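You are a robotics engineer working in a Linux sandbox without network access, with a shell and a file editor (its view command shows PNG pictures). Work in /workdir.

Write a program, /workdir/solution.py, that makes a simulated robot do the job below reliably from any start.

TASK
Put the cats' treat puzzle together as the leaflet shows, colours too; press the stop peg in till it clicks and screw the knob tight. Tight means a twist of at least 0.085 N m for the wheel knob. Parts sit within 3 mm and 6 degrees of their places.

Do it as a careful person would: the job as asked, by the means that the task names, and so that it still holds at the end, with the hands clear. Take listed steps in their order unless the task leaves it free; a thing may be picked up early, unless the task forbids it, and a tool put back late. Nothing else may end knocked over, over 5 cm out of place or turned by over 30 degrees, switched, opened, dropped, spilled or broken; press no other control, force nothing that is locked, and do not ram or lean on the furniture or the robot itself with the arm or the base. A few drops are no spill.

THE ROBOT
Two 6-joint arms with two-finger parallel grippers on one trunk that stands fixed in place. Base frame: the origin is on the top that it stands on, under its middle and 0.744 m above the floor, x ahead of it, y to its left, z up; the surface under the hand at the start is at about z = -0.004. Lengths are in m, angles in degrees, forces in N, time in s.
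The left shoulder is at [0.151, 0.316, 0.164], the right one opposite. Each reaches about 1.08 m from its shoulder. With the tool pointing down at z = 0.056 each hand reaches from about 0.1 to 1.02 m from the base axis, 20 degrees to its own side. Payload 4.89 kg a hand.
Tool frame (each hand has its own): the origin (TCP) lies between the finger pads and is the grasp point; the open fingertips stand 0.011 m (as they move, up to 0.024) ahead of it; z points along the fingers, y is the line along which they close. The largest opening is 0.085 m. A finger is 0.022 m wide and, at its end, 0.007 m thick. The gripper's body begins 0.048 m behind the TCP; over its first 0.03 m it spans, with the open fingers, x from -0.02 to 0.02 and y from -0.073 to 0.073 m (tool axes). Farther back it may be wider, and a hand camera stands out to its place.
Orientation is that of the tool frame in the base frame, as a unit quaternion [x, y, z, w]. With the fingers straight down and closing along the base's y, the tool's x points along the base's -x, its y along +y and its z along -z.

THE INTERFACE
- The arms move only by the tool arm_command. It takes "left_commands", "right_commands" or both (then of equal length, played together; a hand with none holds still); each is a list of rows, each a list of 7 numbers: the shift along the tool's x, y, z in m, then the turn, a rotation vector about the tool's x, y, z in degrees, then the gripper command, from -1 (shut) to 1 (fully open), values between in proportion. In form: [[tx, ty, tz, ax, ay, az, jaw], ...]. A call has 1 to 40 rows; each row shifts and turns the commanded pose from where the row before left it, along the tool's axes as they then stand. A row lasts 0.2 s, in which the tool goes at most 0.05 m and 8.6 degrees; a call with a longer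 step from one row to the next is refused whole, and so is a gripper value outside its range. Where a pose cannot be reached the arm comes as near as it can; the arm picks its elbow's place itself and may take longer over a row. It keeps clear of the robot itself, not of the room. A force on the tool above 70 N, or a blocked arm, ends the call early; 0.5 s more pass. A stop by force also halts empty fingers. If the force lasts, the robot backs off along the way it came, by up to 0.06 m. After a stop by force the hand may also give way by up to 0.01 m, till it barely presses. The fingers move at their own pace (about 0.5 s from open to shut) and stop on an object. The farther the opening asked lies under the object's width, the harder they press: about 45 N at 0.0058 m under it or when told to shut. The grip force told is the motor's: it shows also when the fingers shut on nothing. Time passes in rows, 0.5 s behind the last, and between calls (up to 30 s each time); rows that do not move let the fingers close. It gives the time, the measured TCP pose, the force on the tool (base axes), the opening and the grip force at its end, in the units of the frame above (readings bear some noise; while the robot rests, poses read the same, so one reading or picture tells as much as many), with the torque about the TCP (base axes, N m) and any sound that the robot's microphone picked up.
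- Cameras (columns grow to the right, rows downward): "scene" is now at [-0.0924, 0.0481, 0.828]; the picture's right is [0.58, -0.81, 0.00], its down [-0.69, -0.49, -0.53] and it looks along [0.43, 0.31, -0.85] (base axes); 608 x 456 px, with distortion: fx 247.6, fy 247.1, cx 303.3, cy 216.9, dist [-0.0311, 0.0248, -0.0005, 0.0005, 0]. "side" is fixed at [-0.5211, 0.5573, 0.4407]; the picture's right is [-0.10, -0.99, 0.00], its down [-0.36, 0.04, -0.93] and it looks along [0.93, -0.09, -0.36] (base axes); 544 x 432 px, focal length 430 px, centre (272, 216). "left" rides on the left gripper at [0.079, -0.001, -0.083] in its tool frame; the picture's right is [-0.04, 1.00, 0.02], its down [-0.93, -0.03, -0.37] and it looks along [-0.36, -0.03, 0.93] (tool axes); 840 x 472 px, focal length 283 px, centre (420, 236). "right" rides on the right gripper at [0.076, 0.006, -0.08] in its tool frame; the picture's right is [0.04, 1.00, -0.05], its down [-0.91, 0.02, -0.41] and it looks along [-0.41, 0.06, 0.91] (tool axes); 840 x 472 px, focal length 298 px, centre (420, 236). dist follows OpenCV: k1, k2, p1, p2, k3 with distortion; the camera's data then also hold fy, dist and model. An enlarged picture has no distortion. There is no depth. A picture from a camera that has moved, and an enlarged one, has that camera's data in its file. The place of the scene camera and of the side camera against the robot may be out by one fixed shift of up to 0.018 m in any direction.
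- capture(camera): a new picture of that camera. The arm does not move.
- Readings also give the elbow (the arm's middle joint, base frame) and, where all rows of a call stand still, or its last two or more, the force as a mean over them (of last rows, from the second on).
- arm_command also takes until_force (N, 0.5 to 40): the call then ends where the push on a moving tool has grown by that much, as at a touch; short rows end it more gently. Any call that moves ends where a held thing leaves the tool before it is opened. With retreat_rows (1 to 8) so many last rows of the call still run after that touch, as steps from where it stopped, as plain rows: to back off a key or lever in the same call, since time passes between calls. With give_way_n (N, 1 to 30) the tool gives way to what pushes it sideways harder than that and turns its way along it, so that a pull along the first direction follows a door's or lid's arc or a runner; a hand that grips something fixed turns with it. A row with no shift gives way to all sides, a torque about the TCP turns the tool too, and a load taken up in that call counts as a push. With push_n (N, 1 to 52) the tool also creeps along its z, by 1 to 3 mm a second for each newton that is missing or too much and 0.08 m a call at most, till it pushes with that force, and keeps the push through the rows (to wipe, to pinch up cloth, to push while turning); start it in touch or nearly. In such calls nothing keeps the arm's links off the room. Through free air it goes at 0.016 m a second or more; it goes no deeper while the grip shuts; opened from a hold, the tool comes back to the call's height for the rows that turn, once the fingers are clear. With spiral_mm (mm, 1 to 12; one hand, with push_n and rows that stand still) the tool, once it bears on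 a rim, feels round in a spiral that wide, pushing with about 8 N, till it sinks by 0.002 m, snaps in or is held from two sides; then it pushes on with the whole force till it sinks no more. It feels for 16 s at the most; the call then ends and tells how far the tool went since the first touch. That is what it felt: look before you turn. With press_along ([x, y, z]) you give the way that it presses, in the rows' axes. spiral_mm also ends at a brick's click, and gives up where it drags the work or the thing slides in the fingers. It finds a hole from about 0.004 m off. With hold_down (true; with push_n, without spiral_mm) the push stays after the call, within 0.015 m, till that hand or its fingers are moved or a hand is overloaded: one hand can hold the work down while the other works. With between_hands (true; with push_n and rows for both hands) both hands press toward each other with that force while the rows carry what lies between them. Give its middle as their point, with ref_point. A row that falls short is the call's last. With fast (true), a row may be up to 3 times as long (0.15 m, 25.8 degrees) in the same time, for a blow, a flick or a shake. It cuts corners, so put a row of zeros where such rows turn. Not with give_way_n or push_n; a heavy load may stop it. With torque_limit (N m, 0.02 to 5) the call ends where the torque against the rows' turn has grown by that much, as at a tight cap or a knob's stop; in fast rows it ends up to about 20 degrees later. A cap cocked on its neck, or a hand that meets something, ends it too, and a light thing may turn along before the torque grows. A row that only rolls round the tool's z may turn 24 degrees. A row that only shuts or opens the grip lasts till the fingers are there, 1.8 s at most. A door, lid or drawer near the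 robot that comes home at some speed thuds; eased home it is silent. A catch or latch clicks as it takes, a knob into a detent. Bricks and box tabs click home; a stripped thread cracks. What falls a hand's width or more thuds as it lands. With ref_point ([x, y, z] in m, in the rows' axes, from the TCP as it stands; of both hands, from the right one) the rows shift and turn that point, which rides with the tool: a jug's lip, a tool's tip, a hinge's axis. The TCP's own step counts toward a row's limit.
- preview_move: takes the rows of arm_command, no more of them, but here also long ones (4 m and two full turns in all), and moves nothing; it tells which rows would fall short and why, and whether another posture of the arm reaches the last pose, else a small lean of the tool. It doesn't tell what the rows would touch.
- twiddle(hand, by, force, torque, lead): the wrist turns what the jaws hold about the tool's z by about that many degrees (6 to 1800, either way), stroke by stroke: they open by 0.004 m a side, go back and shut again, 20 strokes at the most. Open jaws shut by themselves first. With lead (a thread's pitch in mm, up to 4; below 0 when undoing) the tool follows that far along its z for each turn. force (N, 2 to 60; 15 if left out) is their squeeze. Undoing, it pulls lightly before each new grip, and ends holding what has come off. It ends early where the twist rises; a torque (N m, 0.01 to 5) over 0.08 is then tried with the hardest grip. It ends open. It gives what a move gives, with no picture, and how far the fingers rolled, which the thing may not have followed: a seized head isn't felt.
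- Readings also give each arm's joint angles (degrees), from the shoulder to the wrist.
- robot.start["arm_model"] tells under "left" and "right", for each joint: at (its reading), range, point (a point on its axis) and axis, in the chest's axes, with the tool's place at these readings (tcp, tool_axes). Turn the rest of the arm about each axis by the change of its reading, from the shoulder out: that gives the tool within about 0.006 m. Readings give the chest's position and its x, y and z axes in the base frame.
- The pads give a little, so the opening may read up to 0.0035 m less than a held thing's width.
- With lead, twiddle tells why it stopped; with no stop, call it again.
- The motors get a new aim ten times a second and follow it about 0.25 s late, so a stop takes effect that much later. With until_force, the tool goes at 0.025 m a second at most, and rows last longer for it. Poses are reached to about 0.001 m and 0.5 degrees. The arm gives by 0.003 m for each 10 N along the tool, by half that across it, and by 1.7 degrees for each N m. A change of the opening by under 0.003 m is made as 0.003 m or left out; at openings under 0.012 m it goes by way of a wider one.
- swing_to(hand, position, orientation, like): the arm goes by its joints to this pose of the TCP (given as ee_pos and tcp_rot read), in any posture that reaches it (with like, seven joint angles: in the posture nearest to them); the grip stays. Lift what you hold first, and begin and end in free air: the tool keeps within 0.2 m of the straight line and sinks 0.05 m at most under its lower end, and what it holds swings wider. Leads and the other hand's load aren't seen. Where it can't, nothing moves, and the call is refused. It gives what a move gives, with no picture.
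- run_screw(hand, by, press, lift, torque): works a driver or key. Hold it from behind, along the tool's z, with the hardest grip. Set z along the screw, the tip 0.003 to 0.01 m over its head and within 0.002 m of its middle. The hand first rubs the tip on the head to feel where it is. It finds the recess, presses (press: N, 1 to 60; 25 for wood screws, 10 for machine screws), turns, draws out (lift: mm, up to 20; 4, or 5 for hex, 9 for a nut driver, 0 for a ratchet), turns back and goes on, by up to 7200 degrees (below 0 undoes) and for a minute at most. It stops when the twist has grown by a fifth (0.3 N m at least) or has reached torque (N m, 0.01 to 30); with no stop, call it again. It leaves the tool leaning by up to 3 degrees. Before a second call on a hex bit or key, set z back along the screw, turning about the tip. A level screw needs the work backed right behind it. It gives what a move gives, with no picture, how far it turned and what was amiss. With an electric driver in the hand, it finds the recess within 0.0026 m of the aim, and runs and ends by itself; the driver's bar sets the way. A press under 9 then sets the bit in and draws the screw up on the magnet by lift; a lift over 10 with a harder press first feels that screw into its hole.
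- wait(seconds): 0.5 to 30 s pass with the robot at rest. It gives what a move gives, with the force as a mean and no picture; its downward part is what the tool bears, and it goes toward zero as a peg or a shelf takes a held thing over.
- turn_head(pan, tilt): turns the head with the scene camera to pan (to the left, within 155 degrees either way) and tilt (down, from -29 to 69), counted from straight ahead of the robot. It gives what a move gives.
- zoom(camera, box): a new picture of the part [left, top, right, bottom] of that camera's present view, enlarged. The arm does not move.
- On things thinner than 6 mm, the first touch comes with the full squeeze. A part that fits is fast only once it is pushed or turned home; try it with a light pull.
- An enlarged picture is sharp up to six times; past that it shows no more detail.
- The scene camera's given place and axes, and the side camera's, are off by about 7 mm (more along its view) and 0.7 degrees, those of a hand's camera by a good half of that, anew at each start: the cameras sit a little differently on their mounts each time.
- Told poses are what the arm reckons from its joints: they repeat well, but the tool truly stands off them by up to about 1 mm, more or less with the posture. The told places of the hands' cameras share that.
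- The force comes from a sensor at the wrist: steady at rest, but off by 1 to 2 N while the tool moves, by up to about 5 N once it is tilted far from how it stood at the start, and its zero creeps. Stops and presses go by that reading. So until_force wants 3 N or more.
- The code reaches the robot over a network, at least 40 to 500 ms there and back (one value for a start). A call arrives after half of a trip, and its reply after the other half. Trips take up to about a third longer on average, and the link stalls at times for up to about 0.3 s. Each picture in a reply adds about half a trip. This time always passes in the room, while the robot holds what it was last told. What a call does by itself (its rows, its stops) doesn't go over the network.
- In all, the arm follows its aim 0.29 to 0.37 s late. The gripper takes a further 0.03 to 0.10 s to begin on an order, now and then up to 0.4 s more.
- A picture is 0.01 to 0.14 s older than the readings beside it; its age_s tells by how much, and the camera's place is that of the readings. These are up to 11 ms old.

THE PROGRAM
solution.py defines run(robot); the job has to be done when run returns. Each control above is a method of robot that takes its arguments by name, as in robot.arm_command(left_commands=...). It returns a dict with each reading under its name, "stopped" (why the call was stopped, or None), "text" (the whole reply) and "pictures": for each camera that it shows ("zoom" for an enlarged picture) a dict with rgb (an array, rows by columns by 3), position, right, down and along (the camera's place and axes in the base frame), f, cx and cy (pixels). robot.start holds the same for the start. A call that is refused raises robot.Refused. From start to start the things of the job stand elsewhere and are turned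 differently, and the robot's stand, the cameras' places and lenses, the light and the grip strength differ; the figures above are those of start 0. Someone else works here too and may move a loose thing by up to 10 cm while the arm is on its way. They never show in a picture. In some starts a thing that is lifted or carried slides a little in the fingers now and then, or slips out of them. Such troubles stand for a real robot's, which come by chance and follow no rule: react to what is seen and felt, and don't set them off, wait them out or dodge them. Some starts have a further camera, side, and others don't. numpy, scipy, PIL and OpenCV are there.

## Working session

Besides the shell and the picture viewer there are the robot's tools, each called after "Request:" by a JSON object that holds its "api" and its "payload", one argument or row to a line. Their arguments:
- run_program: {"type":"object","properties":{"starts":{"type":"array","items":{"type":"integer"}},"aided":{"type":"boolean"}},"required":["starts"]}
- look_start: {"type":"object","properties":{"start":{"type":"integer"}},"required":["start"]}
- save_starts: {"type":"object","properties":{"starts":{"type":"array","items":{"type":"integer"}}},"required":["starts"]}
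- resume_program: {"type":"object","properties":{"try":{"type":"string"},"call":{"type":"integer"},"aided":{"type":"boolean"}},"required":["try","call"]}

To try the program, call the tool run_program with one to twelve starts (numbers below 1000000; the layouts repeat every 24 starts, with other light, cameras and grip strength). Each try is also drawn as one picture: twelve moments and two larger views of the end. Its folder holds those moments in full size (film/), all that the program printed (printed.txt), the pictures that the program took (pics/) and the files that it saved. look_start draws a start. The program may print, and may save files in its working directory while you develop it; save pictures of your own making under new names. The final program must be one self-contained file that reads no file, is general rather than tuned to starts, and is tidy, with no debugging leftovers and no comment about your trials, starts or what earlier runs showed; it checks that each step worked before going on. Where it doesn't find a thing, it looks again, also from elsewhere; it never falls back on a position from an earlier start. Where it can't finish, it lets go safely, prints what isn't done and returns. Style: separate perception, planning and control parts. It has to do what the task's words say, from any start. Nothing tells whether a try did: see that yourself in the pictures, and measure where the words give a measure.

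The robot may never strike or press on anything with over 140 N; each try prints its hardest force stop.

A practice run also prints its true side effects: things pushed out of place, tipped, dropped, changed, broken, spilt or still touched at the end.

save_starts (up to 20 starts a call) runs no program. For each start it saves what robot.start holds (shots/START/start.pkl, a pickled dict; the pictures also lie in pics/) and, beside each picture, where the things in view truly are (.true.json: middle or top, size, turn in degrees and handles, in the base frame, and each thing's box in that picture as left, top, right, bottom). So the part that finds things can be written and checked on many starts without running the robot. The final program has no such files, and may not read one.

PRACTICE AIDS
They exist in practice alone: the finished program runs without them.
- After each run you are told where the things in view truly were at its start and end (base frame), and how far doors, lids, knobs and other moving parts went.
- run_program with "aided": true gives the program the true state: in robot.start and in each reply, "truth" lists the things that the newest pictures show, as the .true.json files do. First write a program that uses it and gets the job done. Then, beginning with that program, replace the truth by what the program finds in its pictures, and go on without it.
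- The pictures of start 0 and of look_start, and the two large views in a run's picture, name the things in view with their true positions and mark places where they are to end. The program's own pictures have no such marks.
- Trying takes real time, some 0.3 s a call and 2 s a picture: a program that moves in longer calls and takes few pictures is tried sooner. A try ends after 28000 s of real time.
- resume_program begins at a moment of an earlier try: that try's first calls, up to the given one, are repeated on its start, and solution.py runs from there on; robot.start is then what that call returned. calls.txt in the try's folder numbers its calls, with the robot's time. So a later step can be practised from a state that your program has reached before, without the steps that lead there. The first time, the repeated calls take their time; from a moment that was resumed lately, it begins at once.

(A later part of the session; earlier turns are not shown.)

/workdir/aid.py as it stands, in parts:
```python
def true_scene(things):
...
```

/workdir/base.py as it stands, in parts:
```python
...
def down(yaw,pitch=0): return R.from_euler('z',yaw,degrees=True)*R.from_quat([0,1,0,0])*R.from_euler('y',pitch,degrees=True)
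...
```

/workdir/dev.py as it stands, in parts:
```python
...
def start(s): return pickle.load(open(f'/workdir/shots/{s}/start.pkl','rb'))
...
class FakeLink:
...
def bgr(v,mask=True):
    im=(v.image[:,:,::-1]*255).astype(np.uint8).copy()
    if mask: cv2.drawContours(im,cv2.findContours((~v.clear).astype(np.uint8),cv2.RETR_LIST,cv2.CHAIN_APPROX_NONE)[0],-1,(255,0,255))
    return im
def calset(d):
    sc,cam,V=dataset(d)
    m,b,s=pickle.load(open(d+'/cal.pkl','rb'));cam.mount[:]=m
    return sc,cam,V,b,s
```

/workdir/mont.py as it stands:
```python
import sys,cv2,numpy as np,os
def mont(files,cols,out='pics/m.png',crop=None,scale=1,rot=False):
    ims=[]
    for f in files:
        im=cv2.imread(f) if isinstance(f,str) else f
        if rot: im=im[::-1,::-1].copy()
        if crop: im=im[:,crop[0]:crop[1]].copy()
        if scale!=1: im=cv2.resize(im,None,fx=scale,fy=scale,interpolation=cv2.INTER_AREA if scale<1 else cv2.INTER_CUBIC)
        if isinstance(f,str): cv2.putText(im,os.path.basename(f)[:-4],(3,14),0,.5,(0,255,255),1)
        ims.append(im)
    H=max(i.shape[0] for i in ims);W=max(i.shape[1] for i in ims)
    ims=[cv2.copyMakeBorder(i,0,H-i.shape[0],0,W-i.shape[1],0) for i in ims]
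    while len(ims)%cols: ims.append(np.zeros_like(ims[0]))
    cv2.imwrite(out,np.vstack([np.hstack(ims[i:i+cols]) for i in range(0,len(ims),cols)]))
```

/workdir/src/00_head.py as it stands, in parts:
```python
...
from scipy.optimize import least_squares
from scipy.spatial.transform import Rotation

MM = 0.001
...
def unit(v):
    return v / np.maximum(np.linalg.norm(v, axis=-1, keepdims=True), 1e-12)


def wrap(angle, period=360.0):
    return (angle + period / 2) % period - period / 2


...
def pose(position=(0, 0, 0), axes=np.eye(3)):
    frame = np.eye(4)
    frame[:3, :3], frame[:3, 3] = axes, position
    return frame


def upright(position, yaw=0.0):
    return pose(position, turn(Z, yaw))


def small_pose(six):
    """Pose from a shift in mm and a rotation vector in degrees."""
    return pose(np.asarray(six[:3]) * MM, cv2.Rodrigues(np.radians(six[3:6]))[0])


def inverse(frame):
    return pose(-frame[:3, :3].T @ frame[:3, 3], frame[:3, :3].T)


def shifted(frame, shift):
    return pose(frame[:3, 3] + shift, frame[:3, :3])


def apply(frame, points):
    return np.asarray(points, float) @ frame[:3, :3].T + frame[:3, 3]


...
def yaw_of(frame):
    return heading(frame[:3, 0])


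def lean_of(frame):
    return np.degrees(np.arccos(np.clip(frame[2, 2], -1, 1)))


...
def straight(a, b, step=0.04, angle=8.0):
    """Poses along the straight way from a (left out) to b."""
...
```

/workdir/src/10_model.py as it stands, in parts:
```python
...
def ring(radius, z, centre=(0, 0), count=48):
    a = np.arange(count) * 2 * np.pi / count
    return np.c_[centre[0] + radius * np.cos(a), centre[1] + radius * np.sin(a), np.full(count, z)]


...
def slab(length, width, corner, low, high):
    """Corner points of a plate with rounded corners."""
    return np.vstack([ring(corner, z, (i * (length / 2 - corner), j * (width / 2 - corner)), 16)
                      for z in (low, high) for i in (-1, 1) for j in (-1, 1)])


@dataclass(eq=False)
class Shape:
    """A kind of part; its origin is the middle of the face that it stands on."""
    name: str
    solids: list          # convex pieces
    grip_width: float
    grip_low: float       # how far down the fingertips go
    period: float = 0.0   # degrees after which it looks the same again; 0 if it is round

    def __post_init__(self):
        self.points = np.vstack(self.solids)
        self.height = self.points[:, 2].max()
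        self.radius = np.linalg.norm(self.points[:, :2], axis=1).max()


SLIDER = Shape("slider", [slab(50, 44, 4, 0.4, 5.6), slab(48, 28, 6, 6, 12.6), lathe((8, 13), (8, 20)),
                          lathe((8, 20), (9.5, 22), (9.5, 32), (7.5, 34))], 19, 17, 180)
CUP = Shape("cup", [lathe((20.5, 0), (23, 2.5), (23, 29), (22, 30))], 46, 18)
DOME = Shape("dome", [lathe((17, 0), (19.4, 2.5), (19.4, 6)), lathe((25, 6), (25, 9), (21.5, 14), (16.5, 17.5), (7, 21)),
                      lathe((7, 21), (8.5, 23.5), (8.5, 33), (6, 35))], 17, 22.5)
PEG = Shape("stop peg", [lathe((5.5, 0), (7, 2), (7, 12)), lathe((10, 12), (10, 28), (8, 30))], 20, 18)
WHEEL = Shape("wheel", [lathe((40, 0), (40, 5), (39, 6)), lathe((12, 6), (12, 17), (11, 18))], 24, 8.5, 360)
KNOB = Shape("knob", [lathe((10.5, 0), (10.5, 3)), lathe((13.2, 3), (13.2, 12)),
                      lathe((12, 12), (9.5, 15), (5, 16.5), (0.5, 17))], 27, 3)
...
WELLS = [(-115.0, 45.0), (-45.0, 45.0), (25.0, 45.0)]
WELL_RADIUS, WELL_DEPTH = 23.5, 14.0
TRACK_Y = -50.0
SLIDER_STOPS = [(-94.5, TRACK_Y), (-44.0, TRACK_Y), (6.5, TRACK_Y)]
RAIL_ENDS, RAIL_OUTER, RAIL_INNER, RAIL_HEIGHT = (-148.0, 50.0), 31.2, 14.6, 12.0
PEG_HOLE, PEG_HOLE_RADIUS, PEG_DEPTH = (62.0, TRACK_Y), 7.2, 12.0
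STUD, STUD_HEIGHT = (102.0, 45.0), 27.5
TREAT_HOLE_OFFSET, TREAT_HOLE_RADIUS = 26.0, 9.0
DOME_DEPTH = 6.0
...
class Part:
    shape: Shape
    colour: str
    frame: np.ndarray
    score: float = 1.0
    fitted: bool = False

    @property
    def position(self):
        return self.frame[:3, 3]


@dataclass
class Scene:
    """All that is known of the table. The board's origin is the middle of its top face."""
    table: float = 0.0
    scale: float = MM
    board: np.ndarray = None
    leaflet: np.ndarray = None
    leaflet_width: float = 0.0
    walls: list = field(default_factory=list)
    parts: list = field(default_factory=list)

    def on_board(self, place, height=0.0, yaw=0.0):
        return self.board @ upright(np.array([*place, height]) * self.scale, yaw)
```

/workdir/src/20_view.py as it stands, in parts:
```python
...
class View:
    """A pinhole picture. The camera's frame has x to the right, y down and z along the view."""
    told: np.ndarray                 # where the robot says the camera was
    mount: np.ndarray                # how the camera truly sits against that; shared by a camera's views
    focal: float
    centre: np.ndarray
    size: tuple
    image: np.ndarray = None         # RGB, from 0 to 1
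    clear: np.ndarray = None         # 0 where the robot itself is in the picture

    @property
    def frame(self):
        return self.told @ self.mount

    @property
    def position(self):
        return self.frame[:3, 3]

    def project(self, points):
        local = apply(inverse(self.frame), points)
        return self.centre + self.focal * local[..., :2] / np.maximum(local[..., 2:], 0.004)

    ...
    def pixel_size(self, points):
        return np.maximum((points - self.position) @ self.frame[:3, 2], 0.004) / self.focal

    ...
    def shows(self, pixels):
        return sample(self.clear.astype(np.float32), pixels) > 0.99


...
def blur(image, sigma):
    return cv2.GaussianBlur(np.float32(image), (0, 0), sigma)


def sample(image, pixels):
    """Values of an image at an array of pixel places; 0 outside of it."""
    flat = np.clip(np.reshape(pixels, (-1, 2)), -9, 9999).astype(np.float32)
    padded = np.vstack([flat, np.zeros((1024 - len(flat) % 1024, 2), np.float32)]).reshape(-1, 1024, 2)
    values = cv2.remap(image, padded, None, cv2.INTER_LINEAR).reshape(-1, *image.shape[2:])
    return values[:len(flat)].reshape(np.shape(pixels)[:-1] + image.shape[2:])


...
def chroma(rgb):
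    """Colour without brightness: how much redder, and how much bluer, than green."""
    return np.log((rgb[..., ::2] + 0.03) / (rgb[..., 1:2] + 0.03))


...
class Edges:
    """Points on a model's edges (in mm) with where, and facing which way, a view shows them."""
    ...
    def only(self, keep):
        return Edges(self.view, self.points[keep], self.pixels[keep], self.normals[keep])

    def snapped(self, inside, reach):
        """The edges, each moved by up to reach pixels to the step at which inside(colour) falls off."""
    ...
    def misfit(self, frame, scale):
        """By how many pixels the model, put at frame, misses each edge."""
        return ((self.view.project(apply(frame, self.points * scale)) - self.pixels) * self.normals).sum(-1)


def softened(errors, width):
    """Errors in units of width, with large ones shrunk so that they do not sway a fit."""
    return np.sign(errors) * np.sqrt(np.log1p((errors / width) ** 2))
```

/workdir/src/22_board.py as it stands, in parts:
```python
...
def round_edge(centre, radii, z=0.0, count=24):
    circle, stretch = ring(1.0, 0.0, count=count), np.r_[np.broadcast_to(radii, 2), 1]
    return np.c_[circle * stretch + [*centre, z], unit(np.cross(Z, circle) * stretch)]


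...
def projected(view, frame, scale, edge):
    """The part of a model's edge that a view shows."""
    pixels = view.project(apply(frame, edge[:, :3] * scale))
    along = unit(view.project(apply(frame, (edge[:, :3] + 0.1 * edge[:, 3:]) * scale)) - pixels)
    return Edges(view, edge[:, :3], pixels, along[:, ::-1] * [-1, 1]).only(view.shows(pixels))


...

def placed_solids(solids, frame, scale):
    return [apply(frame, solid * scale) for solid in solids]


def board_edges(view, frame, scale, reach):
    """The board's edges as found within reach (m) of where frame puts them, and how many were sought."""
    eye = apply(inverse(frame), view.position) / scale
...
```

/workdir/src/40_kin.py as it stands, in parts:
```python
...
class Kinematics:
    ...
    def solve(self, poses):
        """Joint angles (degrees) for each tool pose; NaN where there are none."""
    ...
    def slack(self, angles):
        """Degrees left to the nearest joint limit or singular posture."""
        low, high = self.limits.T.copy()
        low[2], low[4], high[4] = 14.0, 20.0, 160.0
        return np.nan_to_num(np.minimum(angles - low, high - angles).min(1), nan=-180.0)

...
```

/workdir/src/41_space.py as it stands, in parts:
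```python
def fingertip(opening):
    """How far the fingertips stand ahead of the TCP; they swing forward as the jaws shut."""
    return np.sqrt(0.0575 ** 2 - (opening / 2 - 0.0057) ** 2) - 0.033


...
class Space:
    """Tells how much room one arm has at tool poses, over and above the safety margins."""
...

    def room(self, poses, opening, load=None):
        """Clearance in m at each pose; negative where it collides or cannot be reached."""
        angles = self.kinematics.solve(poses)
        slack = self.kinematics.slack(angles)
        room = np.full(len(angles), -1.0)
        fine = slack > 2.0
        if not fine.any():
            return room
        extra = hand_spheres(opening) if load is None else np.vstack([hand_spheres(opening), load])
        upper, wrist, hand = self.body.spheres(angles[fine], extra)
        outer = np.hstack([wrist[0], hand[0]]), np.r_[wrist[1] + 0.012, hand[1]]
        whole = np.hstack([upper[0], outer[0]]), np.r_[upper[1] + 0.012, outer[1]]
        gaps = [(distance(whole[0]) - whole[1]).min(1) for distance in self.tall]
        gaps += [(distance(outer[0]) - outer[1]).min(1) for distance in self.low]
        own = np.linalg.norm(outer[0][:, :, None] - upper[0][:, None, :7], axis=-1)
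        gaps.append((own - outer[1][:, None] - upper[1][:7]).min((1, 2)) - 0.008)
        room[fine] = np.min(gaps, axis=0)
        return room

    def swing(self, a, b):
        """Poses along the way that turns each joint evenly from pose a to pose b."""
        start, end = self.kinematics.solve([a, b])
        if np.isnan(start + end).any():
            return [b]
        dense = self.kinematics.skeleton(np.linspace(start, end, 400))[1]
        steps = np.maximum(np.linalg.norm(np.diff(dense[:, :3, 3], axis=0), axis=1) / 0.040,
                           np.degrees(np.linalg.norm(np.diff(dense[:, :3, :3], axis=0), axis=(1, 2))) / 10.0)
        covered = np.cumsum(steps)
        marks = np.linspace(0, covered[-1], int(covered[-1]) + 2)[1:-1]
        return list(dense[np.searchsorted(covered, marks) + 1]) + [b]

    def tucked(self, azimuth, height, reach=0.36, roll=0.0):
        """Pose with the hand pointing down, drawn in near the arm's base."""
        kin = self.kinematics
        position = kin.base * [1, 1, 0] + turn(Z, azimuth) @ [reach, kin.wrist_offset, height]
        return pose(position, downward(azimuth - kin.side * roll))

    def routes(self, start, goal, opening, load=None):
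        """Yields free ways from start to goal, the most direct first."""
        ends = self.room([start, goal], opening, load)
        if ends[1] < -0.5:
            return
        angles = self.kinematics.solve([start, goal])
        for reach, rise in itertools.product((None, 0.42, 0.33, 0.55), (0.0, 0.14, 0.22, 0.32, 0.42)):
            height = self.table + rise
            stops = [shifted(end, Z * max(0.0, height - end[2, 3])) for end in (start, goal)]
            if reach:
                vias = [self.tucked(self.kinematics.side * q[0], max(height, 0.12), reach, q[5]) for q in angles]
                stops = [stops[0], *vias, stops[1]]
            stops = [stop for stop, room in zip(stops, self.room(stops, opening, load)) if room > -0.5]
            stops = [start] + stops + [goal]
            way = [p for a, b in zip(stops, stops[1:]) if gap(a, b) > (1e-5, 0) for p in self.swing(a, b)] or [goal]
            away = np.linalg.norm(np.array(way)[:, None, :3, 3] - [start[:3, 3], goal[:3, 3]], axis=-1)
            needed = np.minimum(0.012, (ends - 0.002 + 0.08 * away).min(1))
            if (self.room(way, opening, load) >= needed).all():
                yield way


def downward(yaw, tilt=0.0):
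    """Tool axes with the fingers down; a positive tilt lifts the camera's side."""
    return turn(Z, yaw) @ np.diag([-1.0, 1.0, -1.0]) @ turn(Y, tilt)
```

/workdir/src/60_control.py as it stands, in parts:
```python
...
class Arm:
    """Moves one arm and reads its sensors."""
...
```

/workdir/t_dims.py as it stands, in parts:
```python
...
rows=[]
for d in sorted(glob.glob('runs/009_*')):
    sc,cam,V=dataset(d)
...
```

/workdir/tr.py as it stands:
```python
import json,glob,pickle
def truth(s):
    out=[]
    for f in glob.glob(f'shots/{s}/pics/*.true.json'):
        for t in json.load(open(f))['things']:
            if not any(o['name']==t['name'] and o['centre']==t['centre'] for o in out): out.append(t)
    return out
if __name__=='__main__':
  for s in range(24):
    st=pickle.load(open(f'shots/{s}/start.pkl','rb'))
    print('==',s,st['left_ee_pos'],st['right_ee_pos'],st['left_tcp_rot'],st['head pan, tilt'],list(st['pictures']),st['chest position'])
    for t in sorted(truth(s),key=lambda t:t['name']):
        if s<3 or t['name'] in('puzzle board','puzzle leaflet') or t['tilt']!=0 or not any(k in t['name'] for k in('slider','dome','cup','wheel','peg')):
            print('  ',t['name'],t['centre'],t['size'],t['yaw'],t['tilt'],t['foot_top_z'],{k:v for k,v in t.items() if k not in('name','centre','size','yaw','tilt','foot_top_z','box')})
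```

View /workdir/pics/m.png

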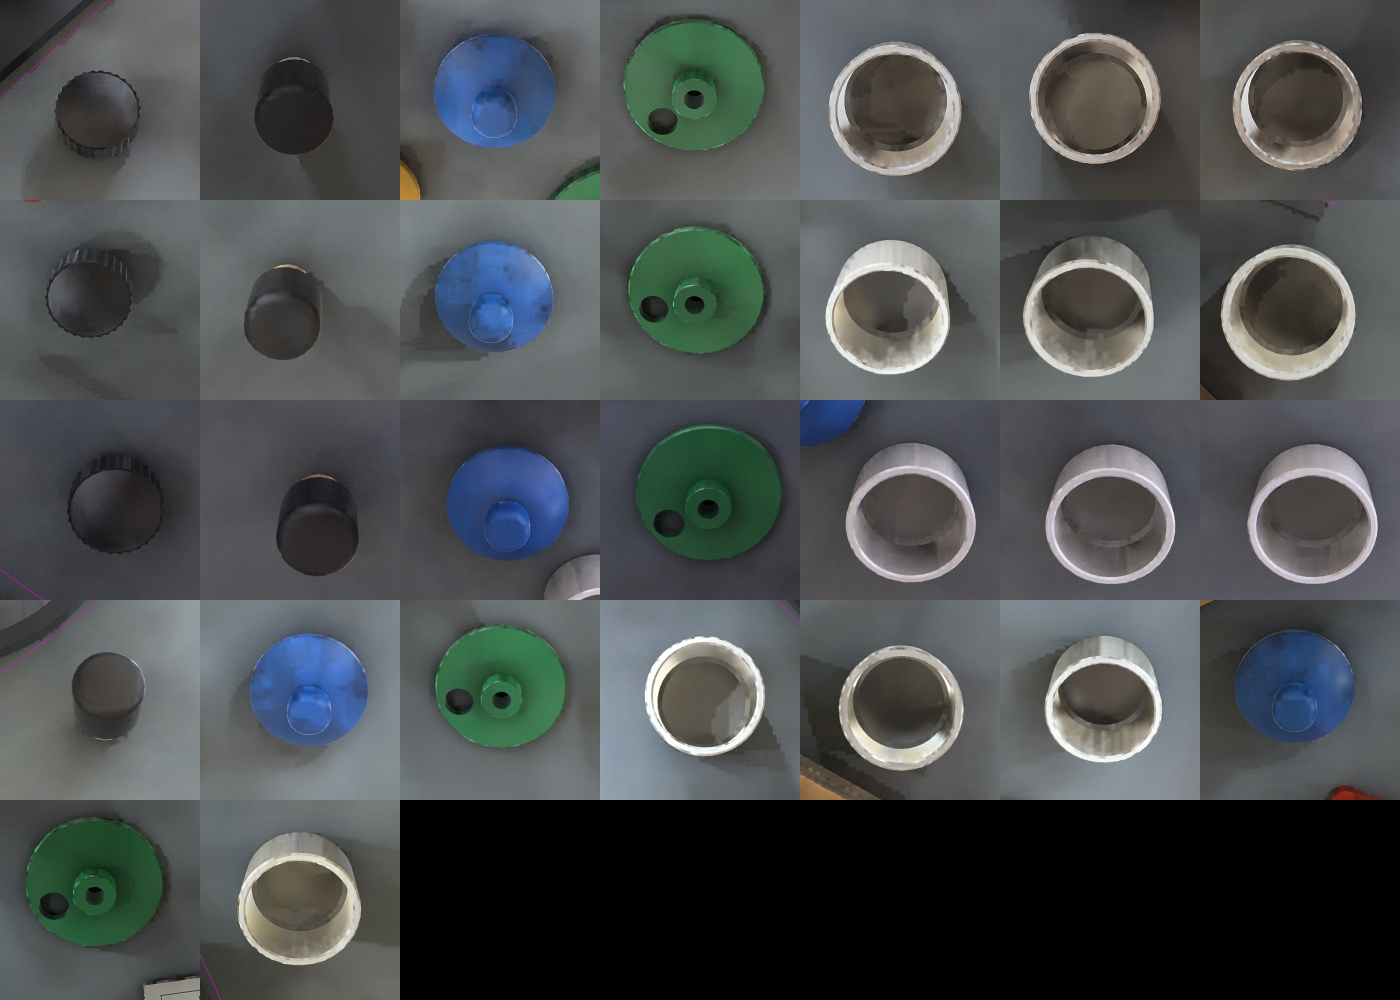

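```bash
cd /workdir && python3 - <<'E'
s=open('src/10_model.py').read()
s=s.replace('''    period: float = 0.0   # degrees after which it looks the same again; 0 if it is round
''','''    period: float = 0.0   # degrees after which it looks the same again; 0 if it is round
    hole: tuple = None    # centre, radius, lower and upper end of a hole that shows from above
''').replace('(22, 30))], 46, 18)','(22, 30))], 46, 18, hole=((0, 0), 20, 5, 30))').replace('24, 8.5, 360)','24, 8.5, 360,\n              hole=((26, 0), 9, 0, 6))')
s=s.replace('''    @property
    def position(self):
        return self.frame[:3, 3]

''','''    @property
    def position(self):
        return self.frame[:3, 3]

    @property
    def name(self):
        return f"{self.colour} {self.shape.name}"

    def middle(self, scale):
        return apply(self.frame, Z * self.shape.height * scale / 2)

    def solids(self, scale):
        return placed_solids(self.shape.solids, self.frame, scale)

''').replace('''@dataclass(eq=False)
class Part:''','''def placed_solids(solids, frame, scale):
    return [apply(frame, solid * scale) for solid in solids]


@dataclass(eq=False)
class Part:''')
open('src/10_model.py','w').write(s)
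s=open('src/22_board.py').read()
s=s.replace('''def placed_solids(solids, frame, scale):
    return [apply(frame, solid * scale) for solid in solids]


''','')
open('src/22_board.py','w').write(s)
E
cat > src/24_parts.py <<'E'
# ======================================================================================
# Perception: the loose parts
# ======================================================================================

HUES = {"red": (0.98, -0.2), "yellow": (0.2, -0.98), "blue": (-0.7, 0.7), "green": (-0.87, -0.5)}


def likeness(colour):
    """A measure that is higher on a part of this colour than on the table or the board."""
    if colour == "black":
        return darkness
    if colour == "steel":
        return lambda rgb: np.log(rgb.min(-1) + 0.03)
    return lambda rgb: chroma(rgb) @ np.float32(HUES[colour])


def outline(view, part, scale):
    """The edges along which a part stands out against what is behind it, hidden ones included."""
    hulls = []
    for solid, placed in zip(part.shape.solids, part.solids(scale)):
        pixels = view.project(placed)
        order = cv2.convexHull(np.float32(pixels), returnPoints=False)[:, 0]
        order = np.r_[order, order[0]]
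        hulls.append((solid[order], pixels[order], unit(np.diff(pixels[order], axis=0))[:, ::-1] * [1, -1]))
    spacing = part.shape.radius * scale / view.pixel_size(part.position) / 14
    rows = []
    for points, pixels, normals in hulls:
        along = np.r_[0, np.cumsum(np.linalg.norm(np.diff(pixels, axis=0), axis=1))]
        marks = np.arange(spacing / 2, along[-1], spacing)
        row = np.c_[np.stack([np.interp(marks, along, column) for column in np.c_[points, pixels].T], 1),
                    normals[np.searchsorted(along, marks) - 1]]
        for _, corners, outward in hulls:
            row = row[(row[:, 3:5] @ outward.T - (corners[1:] * outward).sum(1)).max(1) > -0.02 * spacing]
        rows.append(np.delete(row, [3, 4], axis=1))
    if part.shape.hole:
        rows.append(hole_outline(view, part, scale))
    rows = np.vstack(rows)
    return Edges(view, rows[:, :3], view.project(apply(part.frame, rows[:, :3] * scale)), rows[:, 3:])


def hole_outline(view, part, scale):
    """Rows of point and normal along the opening that a view has through a part's hole."""
    centre, radius, low, high = part.shape.hole
    eye = apply(inverse(part.frame), view.position) / scale
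    rows = []
    for near, far in ((high, low), (low, high)):
        edge = round_edge(centre, radius, near, 32)
        through = eye + (edge[:, :3] - eye) * (far - eye[2]) / (near - eye[2])
        edges = projected(view, part.frame, scale, edge[np.linalg.norm(through[:, :2] - centre, axis=1) < radius])
        rows.append(np.c_[edges.points, -edges.normals])
    return np.vstack(rows)


def match_outline(view, guesses, scale, radius):
    """Of several guesses at one part, each shifted by up to radius, the one that fits the picture best."""
    centre = guesses[0].middle(scale)
    step = max(0.0008, radius / 16, view.pixel_size(centre) * 0.7)
    sigma = max(0.8, 0.8 * step / view.pixel_size(centre))
    slopes = view.slopes(guesses[0].colour, likeness(guesses[0].colour), sigma)
    ticks = np.arange(-int(radius / step), int(radius / step) + 1) * step
    shifts = np.array([(x, y, 0) for x in ticks for y in ticks if np.hypot(x, y) <= radius])
    offsets = view.project(centre + shifts) - view.project(centre)
    results = []
    for guess in guesses:
        edges = outline(view, guess, scale)
        scores = -(sample(slopes, edges.pixels + offsets[:, None]) * edges.normals).sum(-1).mean(-1)
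        results.append(replace(guess, frame=shifted(guess.frame, shifts[scores.argmax()]), score=scores.max()))
    return max(results, key=lambda part: part.score)


def fit_part(view, part, scale, spread, pivot=None, reaches=(0.002, 0.001, 0.0007)):
    """The part moved onto its edges in a view, scored by the share of them that is there.

    spread tells by how many mm and degrees it may be off along and about the axes of pivot.
    """
    pivot = pose(part.middle(scale)) if pivot is None else pivot
    rest, change = inverse(pivot) @ part.frame, np.zeros(6)
    pixel = view.pixel_size(part.middle(scale))
    for reach in reaches:
        edges = outline(view, part, scale)
        shown = edges.only(view.shows(edges.pixels))
        found = shown.snapped(likeness(part.colour), max(1.5, reach / pixel))

        def errors(change, found=found, width=max(0.4, reach / pixel / 5)):
            misses = found.misfit(pivot @ small_pose(change * spread) @ rest, scale)
            return np.r_[0.5 * softened(misses, width), change]
        change = least_squares(errors, change, max_nfev=20).x
        part = replace(part, frame=pivot @ small_pose(change * spread) @ rest)
    agreeing = np.abs(found.misfit(part.frame, scale)) < max(0.7, 0.0005 / pixel)
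    return replace(part, score=agreeing.sum() / max(len(shown), 0.4 * len(edges)))


def turned_guesses(part, scale, period, step=10.0):
    """The part, turned about the vertical through its middle in even steps."""
    middle = part.middle(scale)
    return [replace(part, frame=upright(middle, yaw) @ shifted(part.frame, -middle))
            for yaw in np.arange(0, max(period, step), step)]


ON_A_FLAT = np.array([5, 5, 0.3, 0.05, 0.05, 8])


E
python3 - <<'E'
s=open('src/20_view.py').read()
s=s.replace('''    clear: np.ndarray = None         # 0 where the robot itself is in the picture
''','''    clear: np.ndarray = None         # 0 where the robot itself is in the picture
    memory: dict = field(default_factory=dict, init=False)
''')
s=s.replace('''> 0.99

''','''> 0.99

    def slopes(self, name, measure, sigma):
        """Which way a measure of colour rises at each pixel; nearly unit vectors at clear edges."""
        sigma = 1.3 ** round(np.log(sigma) / np.log(1.3))
        if (name, sigma) not in self.memory:
            rise = np.dstack(np.gradient(measure(blur(self.image, sigma)))[::-1]) * np.float32(2.5 * sigma)
            rise /= np.linalg.norm(rise, axis=-1, keepdims=True) + 0.12
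            self.memory[name, sigma] = rise * self.clear[..., None]
        return self.memory[name, sigma]

''',1)
open('src/20_view.py','w').write(s)
E
cat >> dev.py <<'E'
def draw(im,v,p,s,col=(255,255,255)):
    e=outline(v,p,s)
    for q in e.pixels: cv2.circle(im,tuple(np.clip(q*8,-9999,99999).astype(int).tolist()),7,col,-1,cv2.LINE_AA,3)
E
cat > t_fit.py <<'E'
from dev import *
import time
ims=[];rng=np.random.default_rng(0)
for d in sorted(glob.glob('runs/009_*')):
  sc,cam,V,b,s=calset(d);out=[]
  for t,v,rd in V:
    if t.startswith('part'):
        p=min([p for p in sc.parts if t=='part '+p.name],key=lambda p:np.linalg.norm(v.project(p.position)-[420,236]))
        g=replace(p,frame=upright([*(p.position[:2]+rng.normal(0,.003,2)),b[2,3]-26*s],rng.uniform(0,360)))
        t0=time.time();m=match_outline(v,turned_guesses(g,s,p.shape.period),s,.012);f=fit_part(v,m,s,ON_A_FLAT)
        e=(f.position-p.position)/MM
        out.append('%s %.2f/%.2f %.1f,%.1f%s'%(p.colour[0]+p.shape.name[:2],m.score,f.score,e[0],e[1],' y%.1f'%wrap(yaw_of(f.frame)-yaw_of(p.frame),p.shape.period) if p.shape.period else ''))
        im=bgr(v);draw(im,v,f,s);ims.append((f.score,im[40:440,220:620]))
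  print(d,' | '.join(out),'%.2fs'%(time.time()-t0))
ims.sort(key=lambda x:x[0]);mont([i[1] for i in ims[:8]],4,scale=.8)
E
rm pics/m.png; python3 t_fit.py
```

```text
runs/009_start0 bkn 0.70/0.93 -0.1,-0.4 | ysl 0.75/0.91 -0.3,-0.5 y-0.0 | bsl 0.70/0.83 0.5,-0.8 y-0.3 | scu 0.81/0.98 -0.3,-0.9 | rsl 0.82/0.90 0.1,-0.1 y-0.1 | gwh 0.76/0.86 0.1,-0.0 y0.2 | scu 0.79/0.97 -0.1,-0.3 | ydo 0.82/1.00 -0.1,-0.0 | bst 0.62/0.90 0.0,-1.1 | rdo 0.84/0.99 0.6,-0.6 | bdo 0.73/1.00 0.4,-0.2 | scu 0.79/0.95 0.8,-0.5 0.06s
runs/009_start10 bkn 0.68/0.93 0.3,0.4 | ysl 0.86/0.89 -0.2,-0.2 y-0.5 | bsl 0.72/0.86 0.5,0.2 y0.1 | ydo 0.83/1.00 0.5,0.1 | bdo 0.76/0.99 0.6,-0.3 | gwh 0.68/0.83 -0.5,0.4 y0.4 | scu 0.80/0.95 0.3,0.3 | rdo 0.83/1.00 0.6,0.4 | scu 0.79/0.89 0.4,0.5 | bst 0.65/0.93 -0.3,-0.2 | scu 0.79/0.93 -0.1,0.7 0.05s
runs/009_start12 bsl 0.46/0.85 0.4,0.7 y-0.7 | rsl 0.73/0.73 0.3,-0.2 y0.1 | bkn 0.49/0.76 0.6,0.8 | bst 0.64/0.89 -0.5,1.2 | gwh 0.68/0.86 -0.2,1.2 y0.7 | scu 0.81/0.98 0.1,0.9 | rdo 0.84/1.00 -0.3,-0.1 | scu 0.77/0.97 -0.6,-0.1 | bdo 0.73/1.00 -0.0,0.9 | ydo 0.85/1.00 0.1,0.7 | ysl 0.80/0.89 -0.9,0.2 y0.2 | scu 0.85/1.00 -0.7,-0.4 0.06s
runs/009_start2 bkn 0.69/0.92 -0.1,-0.3 | ysl 0.83/0.90 0.7,0.2 y0.1 | bst 0.70/0.91 0.6,0.1 | gwh 0.75/0.91 0.1,0.5 y1.1 | rsl 0.47/0.83 0.9,-0.1 y0.5 | bdo 0.77/0.99 1.6,0.6 | bsl 0.66/0.90 0.7,0.4 y-0.2 | scu 0.77/0.97 0.3,0.6 | rdo 0.84/1.00 0.8,0.4 | scu 0.74/0.94 0.8,0.4 | ydo 0.87/0.99 0.2,0.2 | scu 0.73/0.92 0.4,0.9 0.05s
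runs/009_start5 bst 0.66/0.94 0.7,-0.1 | bsl 0.69/0.89 0.1,-0.2 y-0.3 | scu 0.81/0.92 -0.1,0.2 | gwh 0.76/0.85 0.3,-0.1 y0.9 | scu 0.82/0.98 0.1,-0.2 | bdo 0.75/1.00 0.6,0.6 | rsl 0.81/0.71 0.7,-0.2 y0.2 | rdo 0.85/1.00 -0.2,-0.2 | ydo 0.86/1.00 -0.0,-0.5 | scu 0.75/0.95 0.6,-0.6 0.05s
runs/009_start7 scu 0.81/0.98 0.4,-1.0 | gwh 0.73/0.85 -0.3,-0.6 y1.0 | ydo 0.85/0.98 1.8,-0.5 | bdo 0.74/0.99 1.7,0.1 | rsl 0.75/0.90 1.2,0.5 y-0.2 | bsl 0.73/0.94 0.9,-0.2 y0.0 | rdo 0.83/0.97 1.5,1.1 | ysl 0.80/0.89 0.6,0.6 y-0.3 0.07s
```

View /workdir/pics/m.png

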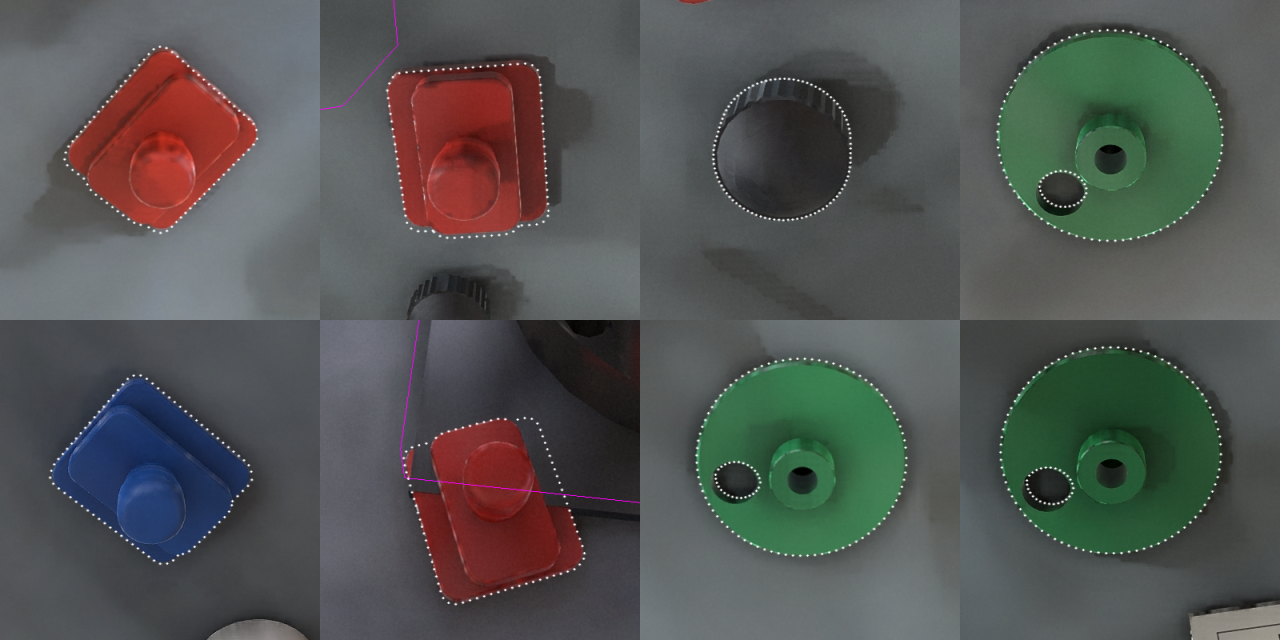

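```bash
cd /workdir && python3 - <<'E'
s=open('src/10_model.py').read()
s=s.replace('slab(50, 44, 4,','slab(50, 44, 5,').replace('slab(48, 28, 6,','slab(48, 28, 5,').replace('hole=((26, 0), 9, 0, 6)','hole=((26, 0), 9, 5.5, 6)').replace('# centre, radius, lower and upper end of a hole that shows from above','# centre, radius, and lower and upper end of the lit wall of a hole in its top')
s=s.replace('RAIL_ENDS, RAIL_OUTER','TRACK_ENTRY = (81.0, TRACK_Y)\nRAIL_ENDS, RAIL_OUTER',1)
open('src/10_model.py','w').write(s)
s=open('src/00_head.py').read()
s=s.replace('from scipy.spatial.transform','from scipy.sparse.csgraph import dijkstra\nfrom scipy.spatial.transform')
open('src/00_head.py','w').write(s)
s=open('src/41_space.py').read()
a=s.index('    def routes(');b=s.index('def downward')
s=s[:a]+'''    def _stops_near(self, end):
        """Poses by which the hand may leave or come to an end of its way."""
        angles = self.kinematics.solve(end)[0]
        back = unit(end[:3, 2] * [-1, -1, 0]) if end[2, 2] > -0.99 else end[:3, 0]
        exits = [end, shifted(end, back * 0.07), shifted(end, back * 0.14), end @ pose(-0.1 * Z)]
        levels = self.table + np.array([0.08, 0.12, 0.17, 0.25, 0.34, 0.44])
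        raised = [shifted(p, Z * (level - p[2, 3])) for p in exits[:3] for level in levels if level > p[2, 3] + 0.01]
        drawn_in = [self.tucked(self.kinematics.side * angles[0], level, reach, angles[5])
                    for level in levels[1:] for reach in (0.22, 0.3, 0.4, 0.55)]
        return exits[1:] + raised + drawn_in

    def routes(self, start, goal, opening, load=None):
        """Yields free ways from start to goal, the shortest first."""
        ends = self.room([start, goal], opening, load)
        if ends[1] < -0.5:
            return

        def free(poses):
            away = np.linalg.norm(np.array(poses)[:, None, :3, 3] - [start[:3, 3], goal[:3, 3]], axis=-1)
            return self.room(poses, opening, load) >= np.minimum(0.012, (ends - 0.002 + 0.05 * away).min(1))
        stops = np.array(self._stops_near(start) + self._stops_near(goal))
        stops = np.array([start, goal, *stops[free(stops)]])
        angles = self.kinematics.solve(stops)
        length = (np.linalg.norm(stops[:, None, :3, 3] - stops[:, :3, 3], axis=-1) + 0.02
                  + np.linalg.norm(angles[:, None] - angles, axis=-1) * 0.001)
        legs = {}
        for _ in range(1500):
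            cost, after = dijkstra(length, indices=1, return_predecessors=True)
            if np.isinf(cost[0]):
                return
            order = [0]
            while order[-1] != 1:
                order.append(after[order[-1]])
            pairs = list(zip(order, order[1:]))
            for a, b in pairs:
                if (a, b) not in legs:
                    legs[a, b] = self.swing(stops[a], stops[b])
                    if not free(legs[a, b]):
                        break
            else:
                yield [p for pair in pairs for p in legs[pair][::-1][::2][::-1]]
                a, b = max(pairs, key=lambda pair: length[pair])
            length[a, b] = length[b, a] = 0


'''+s[b:]
s=s.replace('''axis=1) / 0.040,''','''axis=1) / 0.020,''').replace('axis=(1, 2))) / 10.0)','axis=(1, 2))) / 5.0)')
open('src/41_space.py','w').write(s)
E
cat > src/44_plan.py <<'E'
# ======================================================================================
# Planning: steps and grips
# ======================================================================================

STAND_OFF = pose(-0.07 * Z)      # from a grip back to where the hand looks at the part
HOVER = 0.014                    # how far over its mouth a part is lined up
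SPINS = np.arange(0.0, 360.0, 15.0)
TILTS = (0, 15, -15, 30, -30, 45, -45, 60)
PLAY = (0.016, 0.008)            # how much wider than a part the jaws stand to take it, and to let it go


@dataclass(eq=False)
class Step:
    """One part and its place on the board; heights are those of its foot over the board, in mm."""
    shape: Shape
    colour: str
    place: tuple
    height: float    # once it is home
    mouth: float     # where it first meets what takes it
    part: Part = None
    done: bool = False

    @property
    def name(self):
        return f"{self.colour} {self.shape.name}"

    def seat(self, scene):
        return scene.on_board(self.place, self.height)

    def landing(self, scene):
        """Where the hand sets the part down."""
        return scene.on_board(TRACK_ENTRY) if self.shape is SLIDER else self.seat(scene)


def assembly_steps(slider_colours, dome_colours):
    """The steps in the leaflet's order."""
    rim = CUP.height - WELL_DEPTH
    return ([Step(SLIDER, colour, stop, 0.0, 0.0) for colour, stop in zip(slider_colours, SLIDER_STOPS)]
            + [Step(PEG, "black", PEG_HOLE, -PEG_DEPTH, 0.0)]
            + [Step(CUP, "steel", well, -WELL_DEPTH, 0.0) for well in WELLS]
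            + [Step(DOME, colour, well, rim - DOME_DEPTH, rim) for colour, well in zip(dome_colours, WELLS)]
            + [Step(WHEEL, "green", STUD, 0.0, STUD_HEIGHT), Step(KNOB, "black", STUD, AXLE_HEIGHT, STUD_HEIGHT)])


def grip_on(shape, scale, spin, tilt):
    """The tool's pose in the frame of a part that it grips across its axis."""
    axes, slant = downward(spin, tilt), np.sin(np.radians(tilt))
    aside = 0.008 * np.clip(slant / 0.7, -1, 1)
    tips = Z * (shape.grip_low * scale + (0.011 - abs(aside)) * abs(slant)) + axes[:, 0] * aside
    return pose(tips - axes[:, 2] * fingertip(shape.grip_width * scale), axes)


def load_spheres(part_in_tool, shape, scale):
    """Rows of x, y, z, radius in the tool frame that outline a held part."""
    points = np.vstack([ring(shape.radius - 4, 4, count=10), ring(shape.radius / 2.5, 4, count=4),
                        ring(shape.grip_width / 2 - 4, shape.height - 4, count=6)])
    return np.c_[apply(part_in_tool, points * scale), np.full(len(points), 4 * scale)]


def merit(space, tools, opening):
    """How well the arm can work at each tool pose; negative where it cannot."""
    tools = np.array(tools)
    room = np.minimum(space.room(tools, opening), space.room(tools @ STAND_OFF, opening))
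    room = np.minimum(room, space.room([shifted(tool, Z * 0.008) for tool in tools], opening))
    angles = np.nan_to_num(space.kinematics.solve(tools))
    ease = np.clip(space.kinematics.slack(angles), 0, 25) / 25 + (180 - np.abs(angles[:, 5])) / 900
    wide = np.clip(space.room(tools, opening, tall_only=True), 0, 0.05) / 0.05
    return np.where(room > 0, np.minimum(room, 0.005) / 0.005 + ease + wide, -100.0)


@dataclass
class Transfer:
    """How a part is taken, and how it is turned when it is set down."""
    grip: np.ndarray
    yaw: float
    tilt: float


def plan_transfer(space, scale, part, landing, keyed=True, tilts=TILTS):
    """The most upright grip with which an arm can take a part and set it down on landing, or None."""
    width = part.shape.grip_width * scale
    period = part.shape.period if keyed and part.shape.period else SPINS[1]
    yaws = SPINS[None] - SPINS[:, None]
    for tilt in tilts:
        grips = np.array([grip_on(part.shape, scale, spin, tilt) for spin in SPINS])
        taking = merit(space, part.frame @ grips, width + PLAY[0])
        if taking.max() > 0:
            both = taking[:, None] + merit(space, landing @ grips, width + PLAY[1]) - 100 * (yaws % period != 0)
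            best = np.unravel_index(both.argmax(), both.shape)
            if both[best] > 0:
                return Transfer(grips[best[0]], yaws[best], tilt)
    return None


def plan_push(space, scale, slider, seat):
    """The most upright grip that cages a slider's knob from the front and the back all along its way."""
    way = np.array([slider] + straight(slider, seat, 0.03))
    for tilt in TILTS:
        grips = [grip_on(SLIDER, scale, spin, tilt) for spin in (90, 270)]
        merits = [merit(space, way @ grip, SLIDER.grip_width * scale + PLAY[1]).min() for grip in grips]
        if max(merits) > 0:
            return grips[np.argmax(merits)]
    return None


def plan_press(space, point):
    """The most upright tool pose that puts the shut fingertips on a point, or None."""
    for tilt in (0, 8, -8, 16, -16, 25, -25):
        corner = np.array([-0.009 * np.sign(tilt), 0, fingertip(0.0)])
        tools = [pose(point, downward(spin, tilt)) @ pose(-corner) for spin in SPINS]
        merits = merit(space, tools, 0.0)
        if merits.max() > 0:
            return tools[merits.argmax()]
    return None


E
python3 - <<'E'
s=open('src/41_space.py').read()
s=s.replace('def room(self, poses, opening, load=None):','def room(self, poses, opening, load=None, tall_only=False):')
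s=s.replace('for distance in self.low]','for distance in self.low if not tall_only]')
open('src/41_space.py','w').write(s)
s=open('src/10_model.py').read()
s=s.replace('STUD, STUD_HEIGHT = (102.0, 45.0), 27.5','STUD, STUD_HEIGHT, AXLE_HEIGHT = (102.0, 45.0), 27.5, 18.5')
open('src/10_model.py','w').write(s)
E
cat > t_plan.py <<'E'
from dev import *
import time
extra={7:[('stop peg',(-0.095,-0.022))]}
for s in map(int,sys.argv[1:]):
    sc=true_scene(truth(s));link=FakeLink(start(s));L=Arm(link,'left');R=Arm(link,'right')
    if s==7: sc.parts.append(Part(PEG,'black',upright([-0.095,-0.022,sc.table])))
    park=R.body.kinematics.solve(Space(sc,R.body,L.body).tucked(45,.55))[0]
    tool=Space(sc,L.body,R.body).tucked(5,.46);out=[];t0=time.time()
    for st in assembly_steps(('red','blue','yellow'),('red','blue','yellow')):
        c=[p for p in sc.parts if p.name==st.name and not p.fitted]
        if not c: out.append(st.name+' MISSING');continue
        p=c[0];sp=Space(sc,L.body,R.body,park,p);w=p.shape.grip_width*sc.scale
        T=plan_transfer(sp,sc.scale,p,st.landing(sc));tag=p.shape.name[:2]
        if T is None:
            T2=plan_transfer(Space(sc,R.body,L.body,None,p),sc.scale,p,p.frame)
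            tag+=' NONE right:%s'%(T2 and T2.tilt)
        else:
            tag+=str(T.tilt) if T.tilt else ''
            g=p.frame@T.grip
            w1=next(Space(sc,L.body,R.body,park).routes(tool,g@STAND_OFF,w+PLAY[0]),None)
            end=st.landing(sc)@upright((0,0,0),T.yaw)@T.grip;hov=shifted(end,Z*(HOVER+(st.mouth-st.height)*sc.scale))
            w2=next(sp.routes(shifted(g,Z*.008),hov,w,load_spheres(inverse(T.grip),p.shape,sc.scale)),None)
            tag+=':%s,%s'%(len(w1) if w1 else 'NOWAY','%d^%.0f'%(len(w2),100*max(q[2,3] for q in w2)) if w2 else 'NOWAY')
            tool=end@STAND_OFF
            if p.shape is SLIDER:
                G=plan_push(sp,sc.scale,st.landing(sc),st.seat(sc));tag+=' NOPUSH' if G is None else ' p%.0f'%(180-lean_of(G)) if lean_of(G)<179 else ''
            if p.shape is PEG:
                G=plan_press(sp,sc.on_board(PEG_HOLE,18)[:3,3]);tag+=' NOPRESS' if G is None else ' p%.0f'%(180-lean_of(G)) if lean_of(G)<179 else ''
        out.append(tag);p.frame=st.seat(sc);p.fitted=True
    print(s,' '.join(out),'%.0fs'%(time.time()-t0),flush=True)
E
python3 t_plan.py $(seq 0 11) > a.txt & python3 t_plan.py $(seq 12 23) > b.txt; wait; cat a.txt b.txt
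```

```text
Traceback (most recent call last):
  File "/workdir/t_plan.py", line 20, in <module>
    w1=next(Space(sc,L.body,R.body,park).routes(tool,g@STAND_OFF,w+PLAY[0]),None)
  File "/workdir/src/41_space.py", line 209, in routes
    if not free(legs[a, b]):
           ~~~~^^^^^^^^^^^^
ValueError: The truth value of an array with more than one element is ambiguous. Use a.any() or a.all()
Traceback (most recent call last):
  File "/workdir/t_plan.py", line 20, in <module>
    w1=next(Space(sc,L.body,R.body,park).routes(tool,g@STAND_OFF,w+PLAY[0]),None)
  File "/workdir/src/41_space.py", line 209, in routes
    if not free(legs[a, b]):
           ~~~~^^^^^^^^^^^^
ValueError: The truth value of an array with more than one element is ambiguous. Use a.any() or a.all()
```

```bash
cd /workdir && sed -i 's/if not free(legs\[a, b\]):/if not free(legs[a, b]).all():/' src/41_space.py && export OMP_NUM_THREADS=1 OPENBLAS_NUM_THREADS=1 && (python3 t_plan.py $(seq 0 11) > a.txt & python3 t_plan.py $(seq 12 23) > b.txt; wait); cat a.txt b.txt
```

```text
0 sl15:11,5^8 sl:9,10^8 sl-15:22,8^8 st:11,10^12 cu:10,16^12 cu:5,7^12 cu:9,13^12 do:13,9^11 do:6,10^17 do:8,12^12 wh:6,6^12 kn15:10,11^12 1s
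1 sl30:17,9^9 sl:18,14^12 sl:9,11^16 st:14,15^8 cu:10,6^8 cu15:16,19^12 cu:9,13^12 do:8,10^12 do:12,10^12 do:10,14^16 wh:7,6^10 kn:13,17^9 1s
2 sl NONE right:None sl-15:28,47^11 sl:11,11^8 st:9,15^8 cu:10,7^11 cu:7,10^11 cu:6,10^11 do:11,7^11 do:3,8^16 do:7,13^12 wh:7,8^11 kn:12,13^9 1s
3 sl:12,14^8 sl:11,19^12 sl15:8,10^12 st:6,16^8 cu:13,9^8 cu:3,7^12 cu:9,12^12 do:9,7^12 do:11,12^12 do:9,15^13 wh:6,5^12 kn15:15,14^12 1s
4 sl:13,13^8 sl:12,14^12 sl:27,28^8 st15:9,18^8 cu:6,8^12 cu15:12,12^10 cu:12,16^12 do:15,12^10 do:4,8^16 do:9,14^16 wh:5,6^12 kn:10,10^9 1s
5 sl:10,21^12 sl:16,20^8 sl:10,10^8 st-15:7,8^8 cu15:15,9^12 cu:6,10^12 cu-15:15,7^9 do:13,8^9 do:4,8^12 do:8,12^16 wh:7,7^12 kn30:11,10^9 1s
6 sl15:18,25^12 sl:11,5^8 sl:8,8^8 st:6,19^8 cu:10,8^12 cu:11,16^12 cu:8,13^12 do:8,6^12 do:4,9^17 do:9,14^12 wh:6,5^12 kn:13,18^9 1s
7 sl:11,22^12 sl:16,13^10 sl:10,24^12 st60:21,32^13 cu:14,21^12 cu15:16,15^9 cu:10,13^12 do:11,8^10 do:3,9^12 do:6,8^12 wh:8,7^12 kn:11,12^10 3s
8 sl:14,11^11 sl:12,5^8 sl30:14,6^8 st:9,14^8 cu:6,10^11 cu15:13,16^11 cu:8,12^11 do:15,12^10 do:4,9^16 do:8,13^16 wh:6,6^11 kn-15:14,34^11 1s
9 sl-15:14,8^9 sl:14,15^12 sl:12,13^9 st:10,18^8 cu:8,4^8 cu:6,10^12 cu:9,8^9 do:14,10^10 do:15,14^12 do:7,14^12 wh:8,9^12 kn:17,17^9 1s
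10 sl15:21,6^8 sl:4,6^8 sl:6,7^11 st15:13,15^11 cu15:15,12^11 cu15:5,8^12 cu-15:31,33^11 do:6,7^11 do:10,9^11 do:10,9^11 wh:7,7^9 kn-30:10,9^9 1s
11 sl-30:14,32^8 sl15:10,5^8 sl15:11,31^12 st:12,9^8 cu:7,9^12 cu:8,12^12 cu:10,14^12 do:8,6^12 do:7,11^17 do:8,12^16 wh:8,7^12 kn30:10,12^9 1s
12 sl15:17,10^10 p15 sl30:17,16^12 p15 sl15:12,15^10 p15 st30:11,15^12 p16 cu:21,6^12 cu15:5,9^15 cu:8,13^12 do:7,5^10 do:10,12^14 do:9,12^12 wh:12,7^10 kn:11,11^10 1s
13 sl:13,14^11 sl:4,5^7 sl15:13,9^7 st15:8,17^7 cu:6,10^9 cu:7,11^11 cu:9,13^11 do15:11,13^10 do:3,8^12 do:11,15^12 wh:6,6^11 kn15:9,10^8 1s
14 sl:12,10^11 sl:25,17^11 sl:9,9^7 st30:5,15^8 cu:8,8^14 cu:5,7^11 cu:9,13^11 do:9,7^9 do:8,12^16 do:9,8^11 wh:8,7^11 kn30:9,10^9 1s
15 sl:12,13^12 sl:4,5^8 sl:8,11^12 st:14,16^8 cu30:25,22^12 cu:22,24^8 cu:10,14^12 do:7,6^12 do:8,11^17 do:5,9^17 wh:6,6^12 kn:11,14^10 1s
16 sl:12,11^11 sl:19,29^11 sl:26,5^8 st:6,18^8 cu:7,9^12 cu:2,7^12 cu:8,12^12 do:11,8^10 do:10,14^17 do-15:12,9^17 wh:21,7^12 kn:8,10^12 1s
17 sl-15:17,5^8 sl:20,5^8 sl:7,9^12 st:10,15^8 cu:15,17^12 cu:6,9^12 cu:11,15^12 do:11,9^12 do:5,8^17 do:6,12^17 wh:6,6^12 kn:9,10^10 1s
18 sl15:16,9^12 p15 sl15:12,13^12 p15 sl15:6,7^8 p15 st30:10,9^9 p8 cu:19,4^8 cu:4,6^12 cu-15:10,12^12 do:13,8^12 do:7,9^12 do:11,13^13 wh:7,6^12 kn30:12,17^13 1s
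19 sl:23,27^8 sl:14,22^12 sl-15:39,16^12 st15:25,9^9 cu:19,5^8 cu:12,12^12 cu:8,9^12 do:15,12^10 do:6,10^12 do:8,12^17 wh:7,8^12 kn:8,10^9 1s
20 sl15:10,14^9 p15 sl15:15,14^10 p15 sl15:10,12^11 p15 st30:11,10^9 p8 cu:5,17^7 cu30:13,13^11 cu:9,13^11 do:8,6^11 do:8,13^16 do:13,13^11 wh:6,5^9 kn:11,11^10 1s
21 sl:11,14^11 sl:8,5^7 sl:9,9^8 st15:10,10^8 cu:10,8^11 cu:7,12^11 cu-30:27,19^11 do:14,15^11 do:9,14^16 do:5,10^11 wh:7,7^11 kn:12,13^9 1s
22 sl-15:13,36^9 sl-15:40,5^8 sl:25,10^12 st15:7,9^8 cu:10,16^12 cu:14,13^12 cu:10,15^12 do:15,12^10 do:5,9^12 do:10,13^17 wh:9,6^12 kn:7,9^9 1s
23 sl:12,20^12 sl:10,10^8 sl:5,6^8 st15:18,15^13 cu:6,7^12 cu:8,11^12 cu:10,14^12 do:21,22^10 blue dome MISSING do:6,11^12 wh:7,7^12 kn30:11,11^9 1s
```

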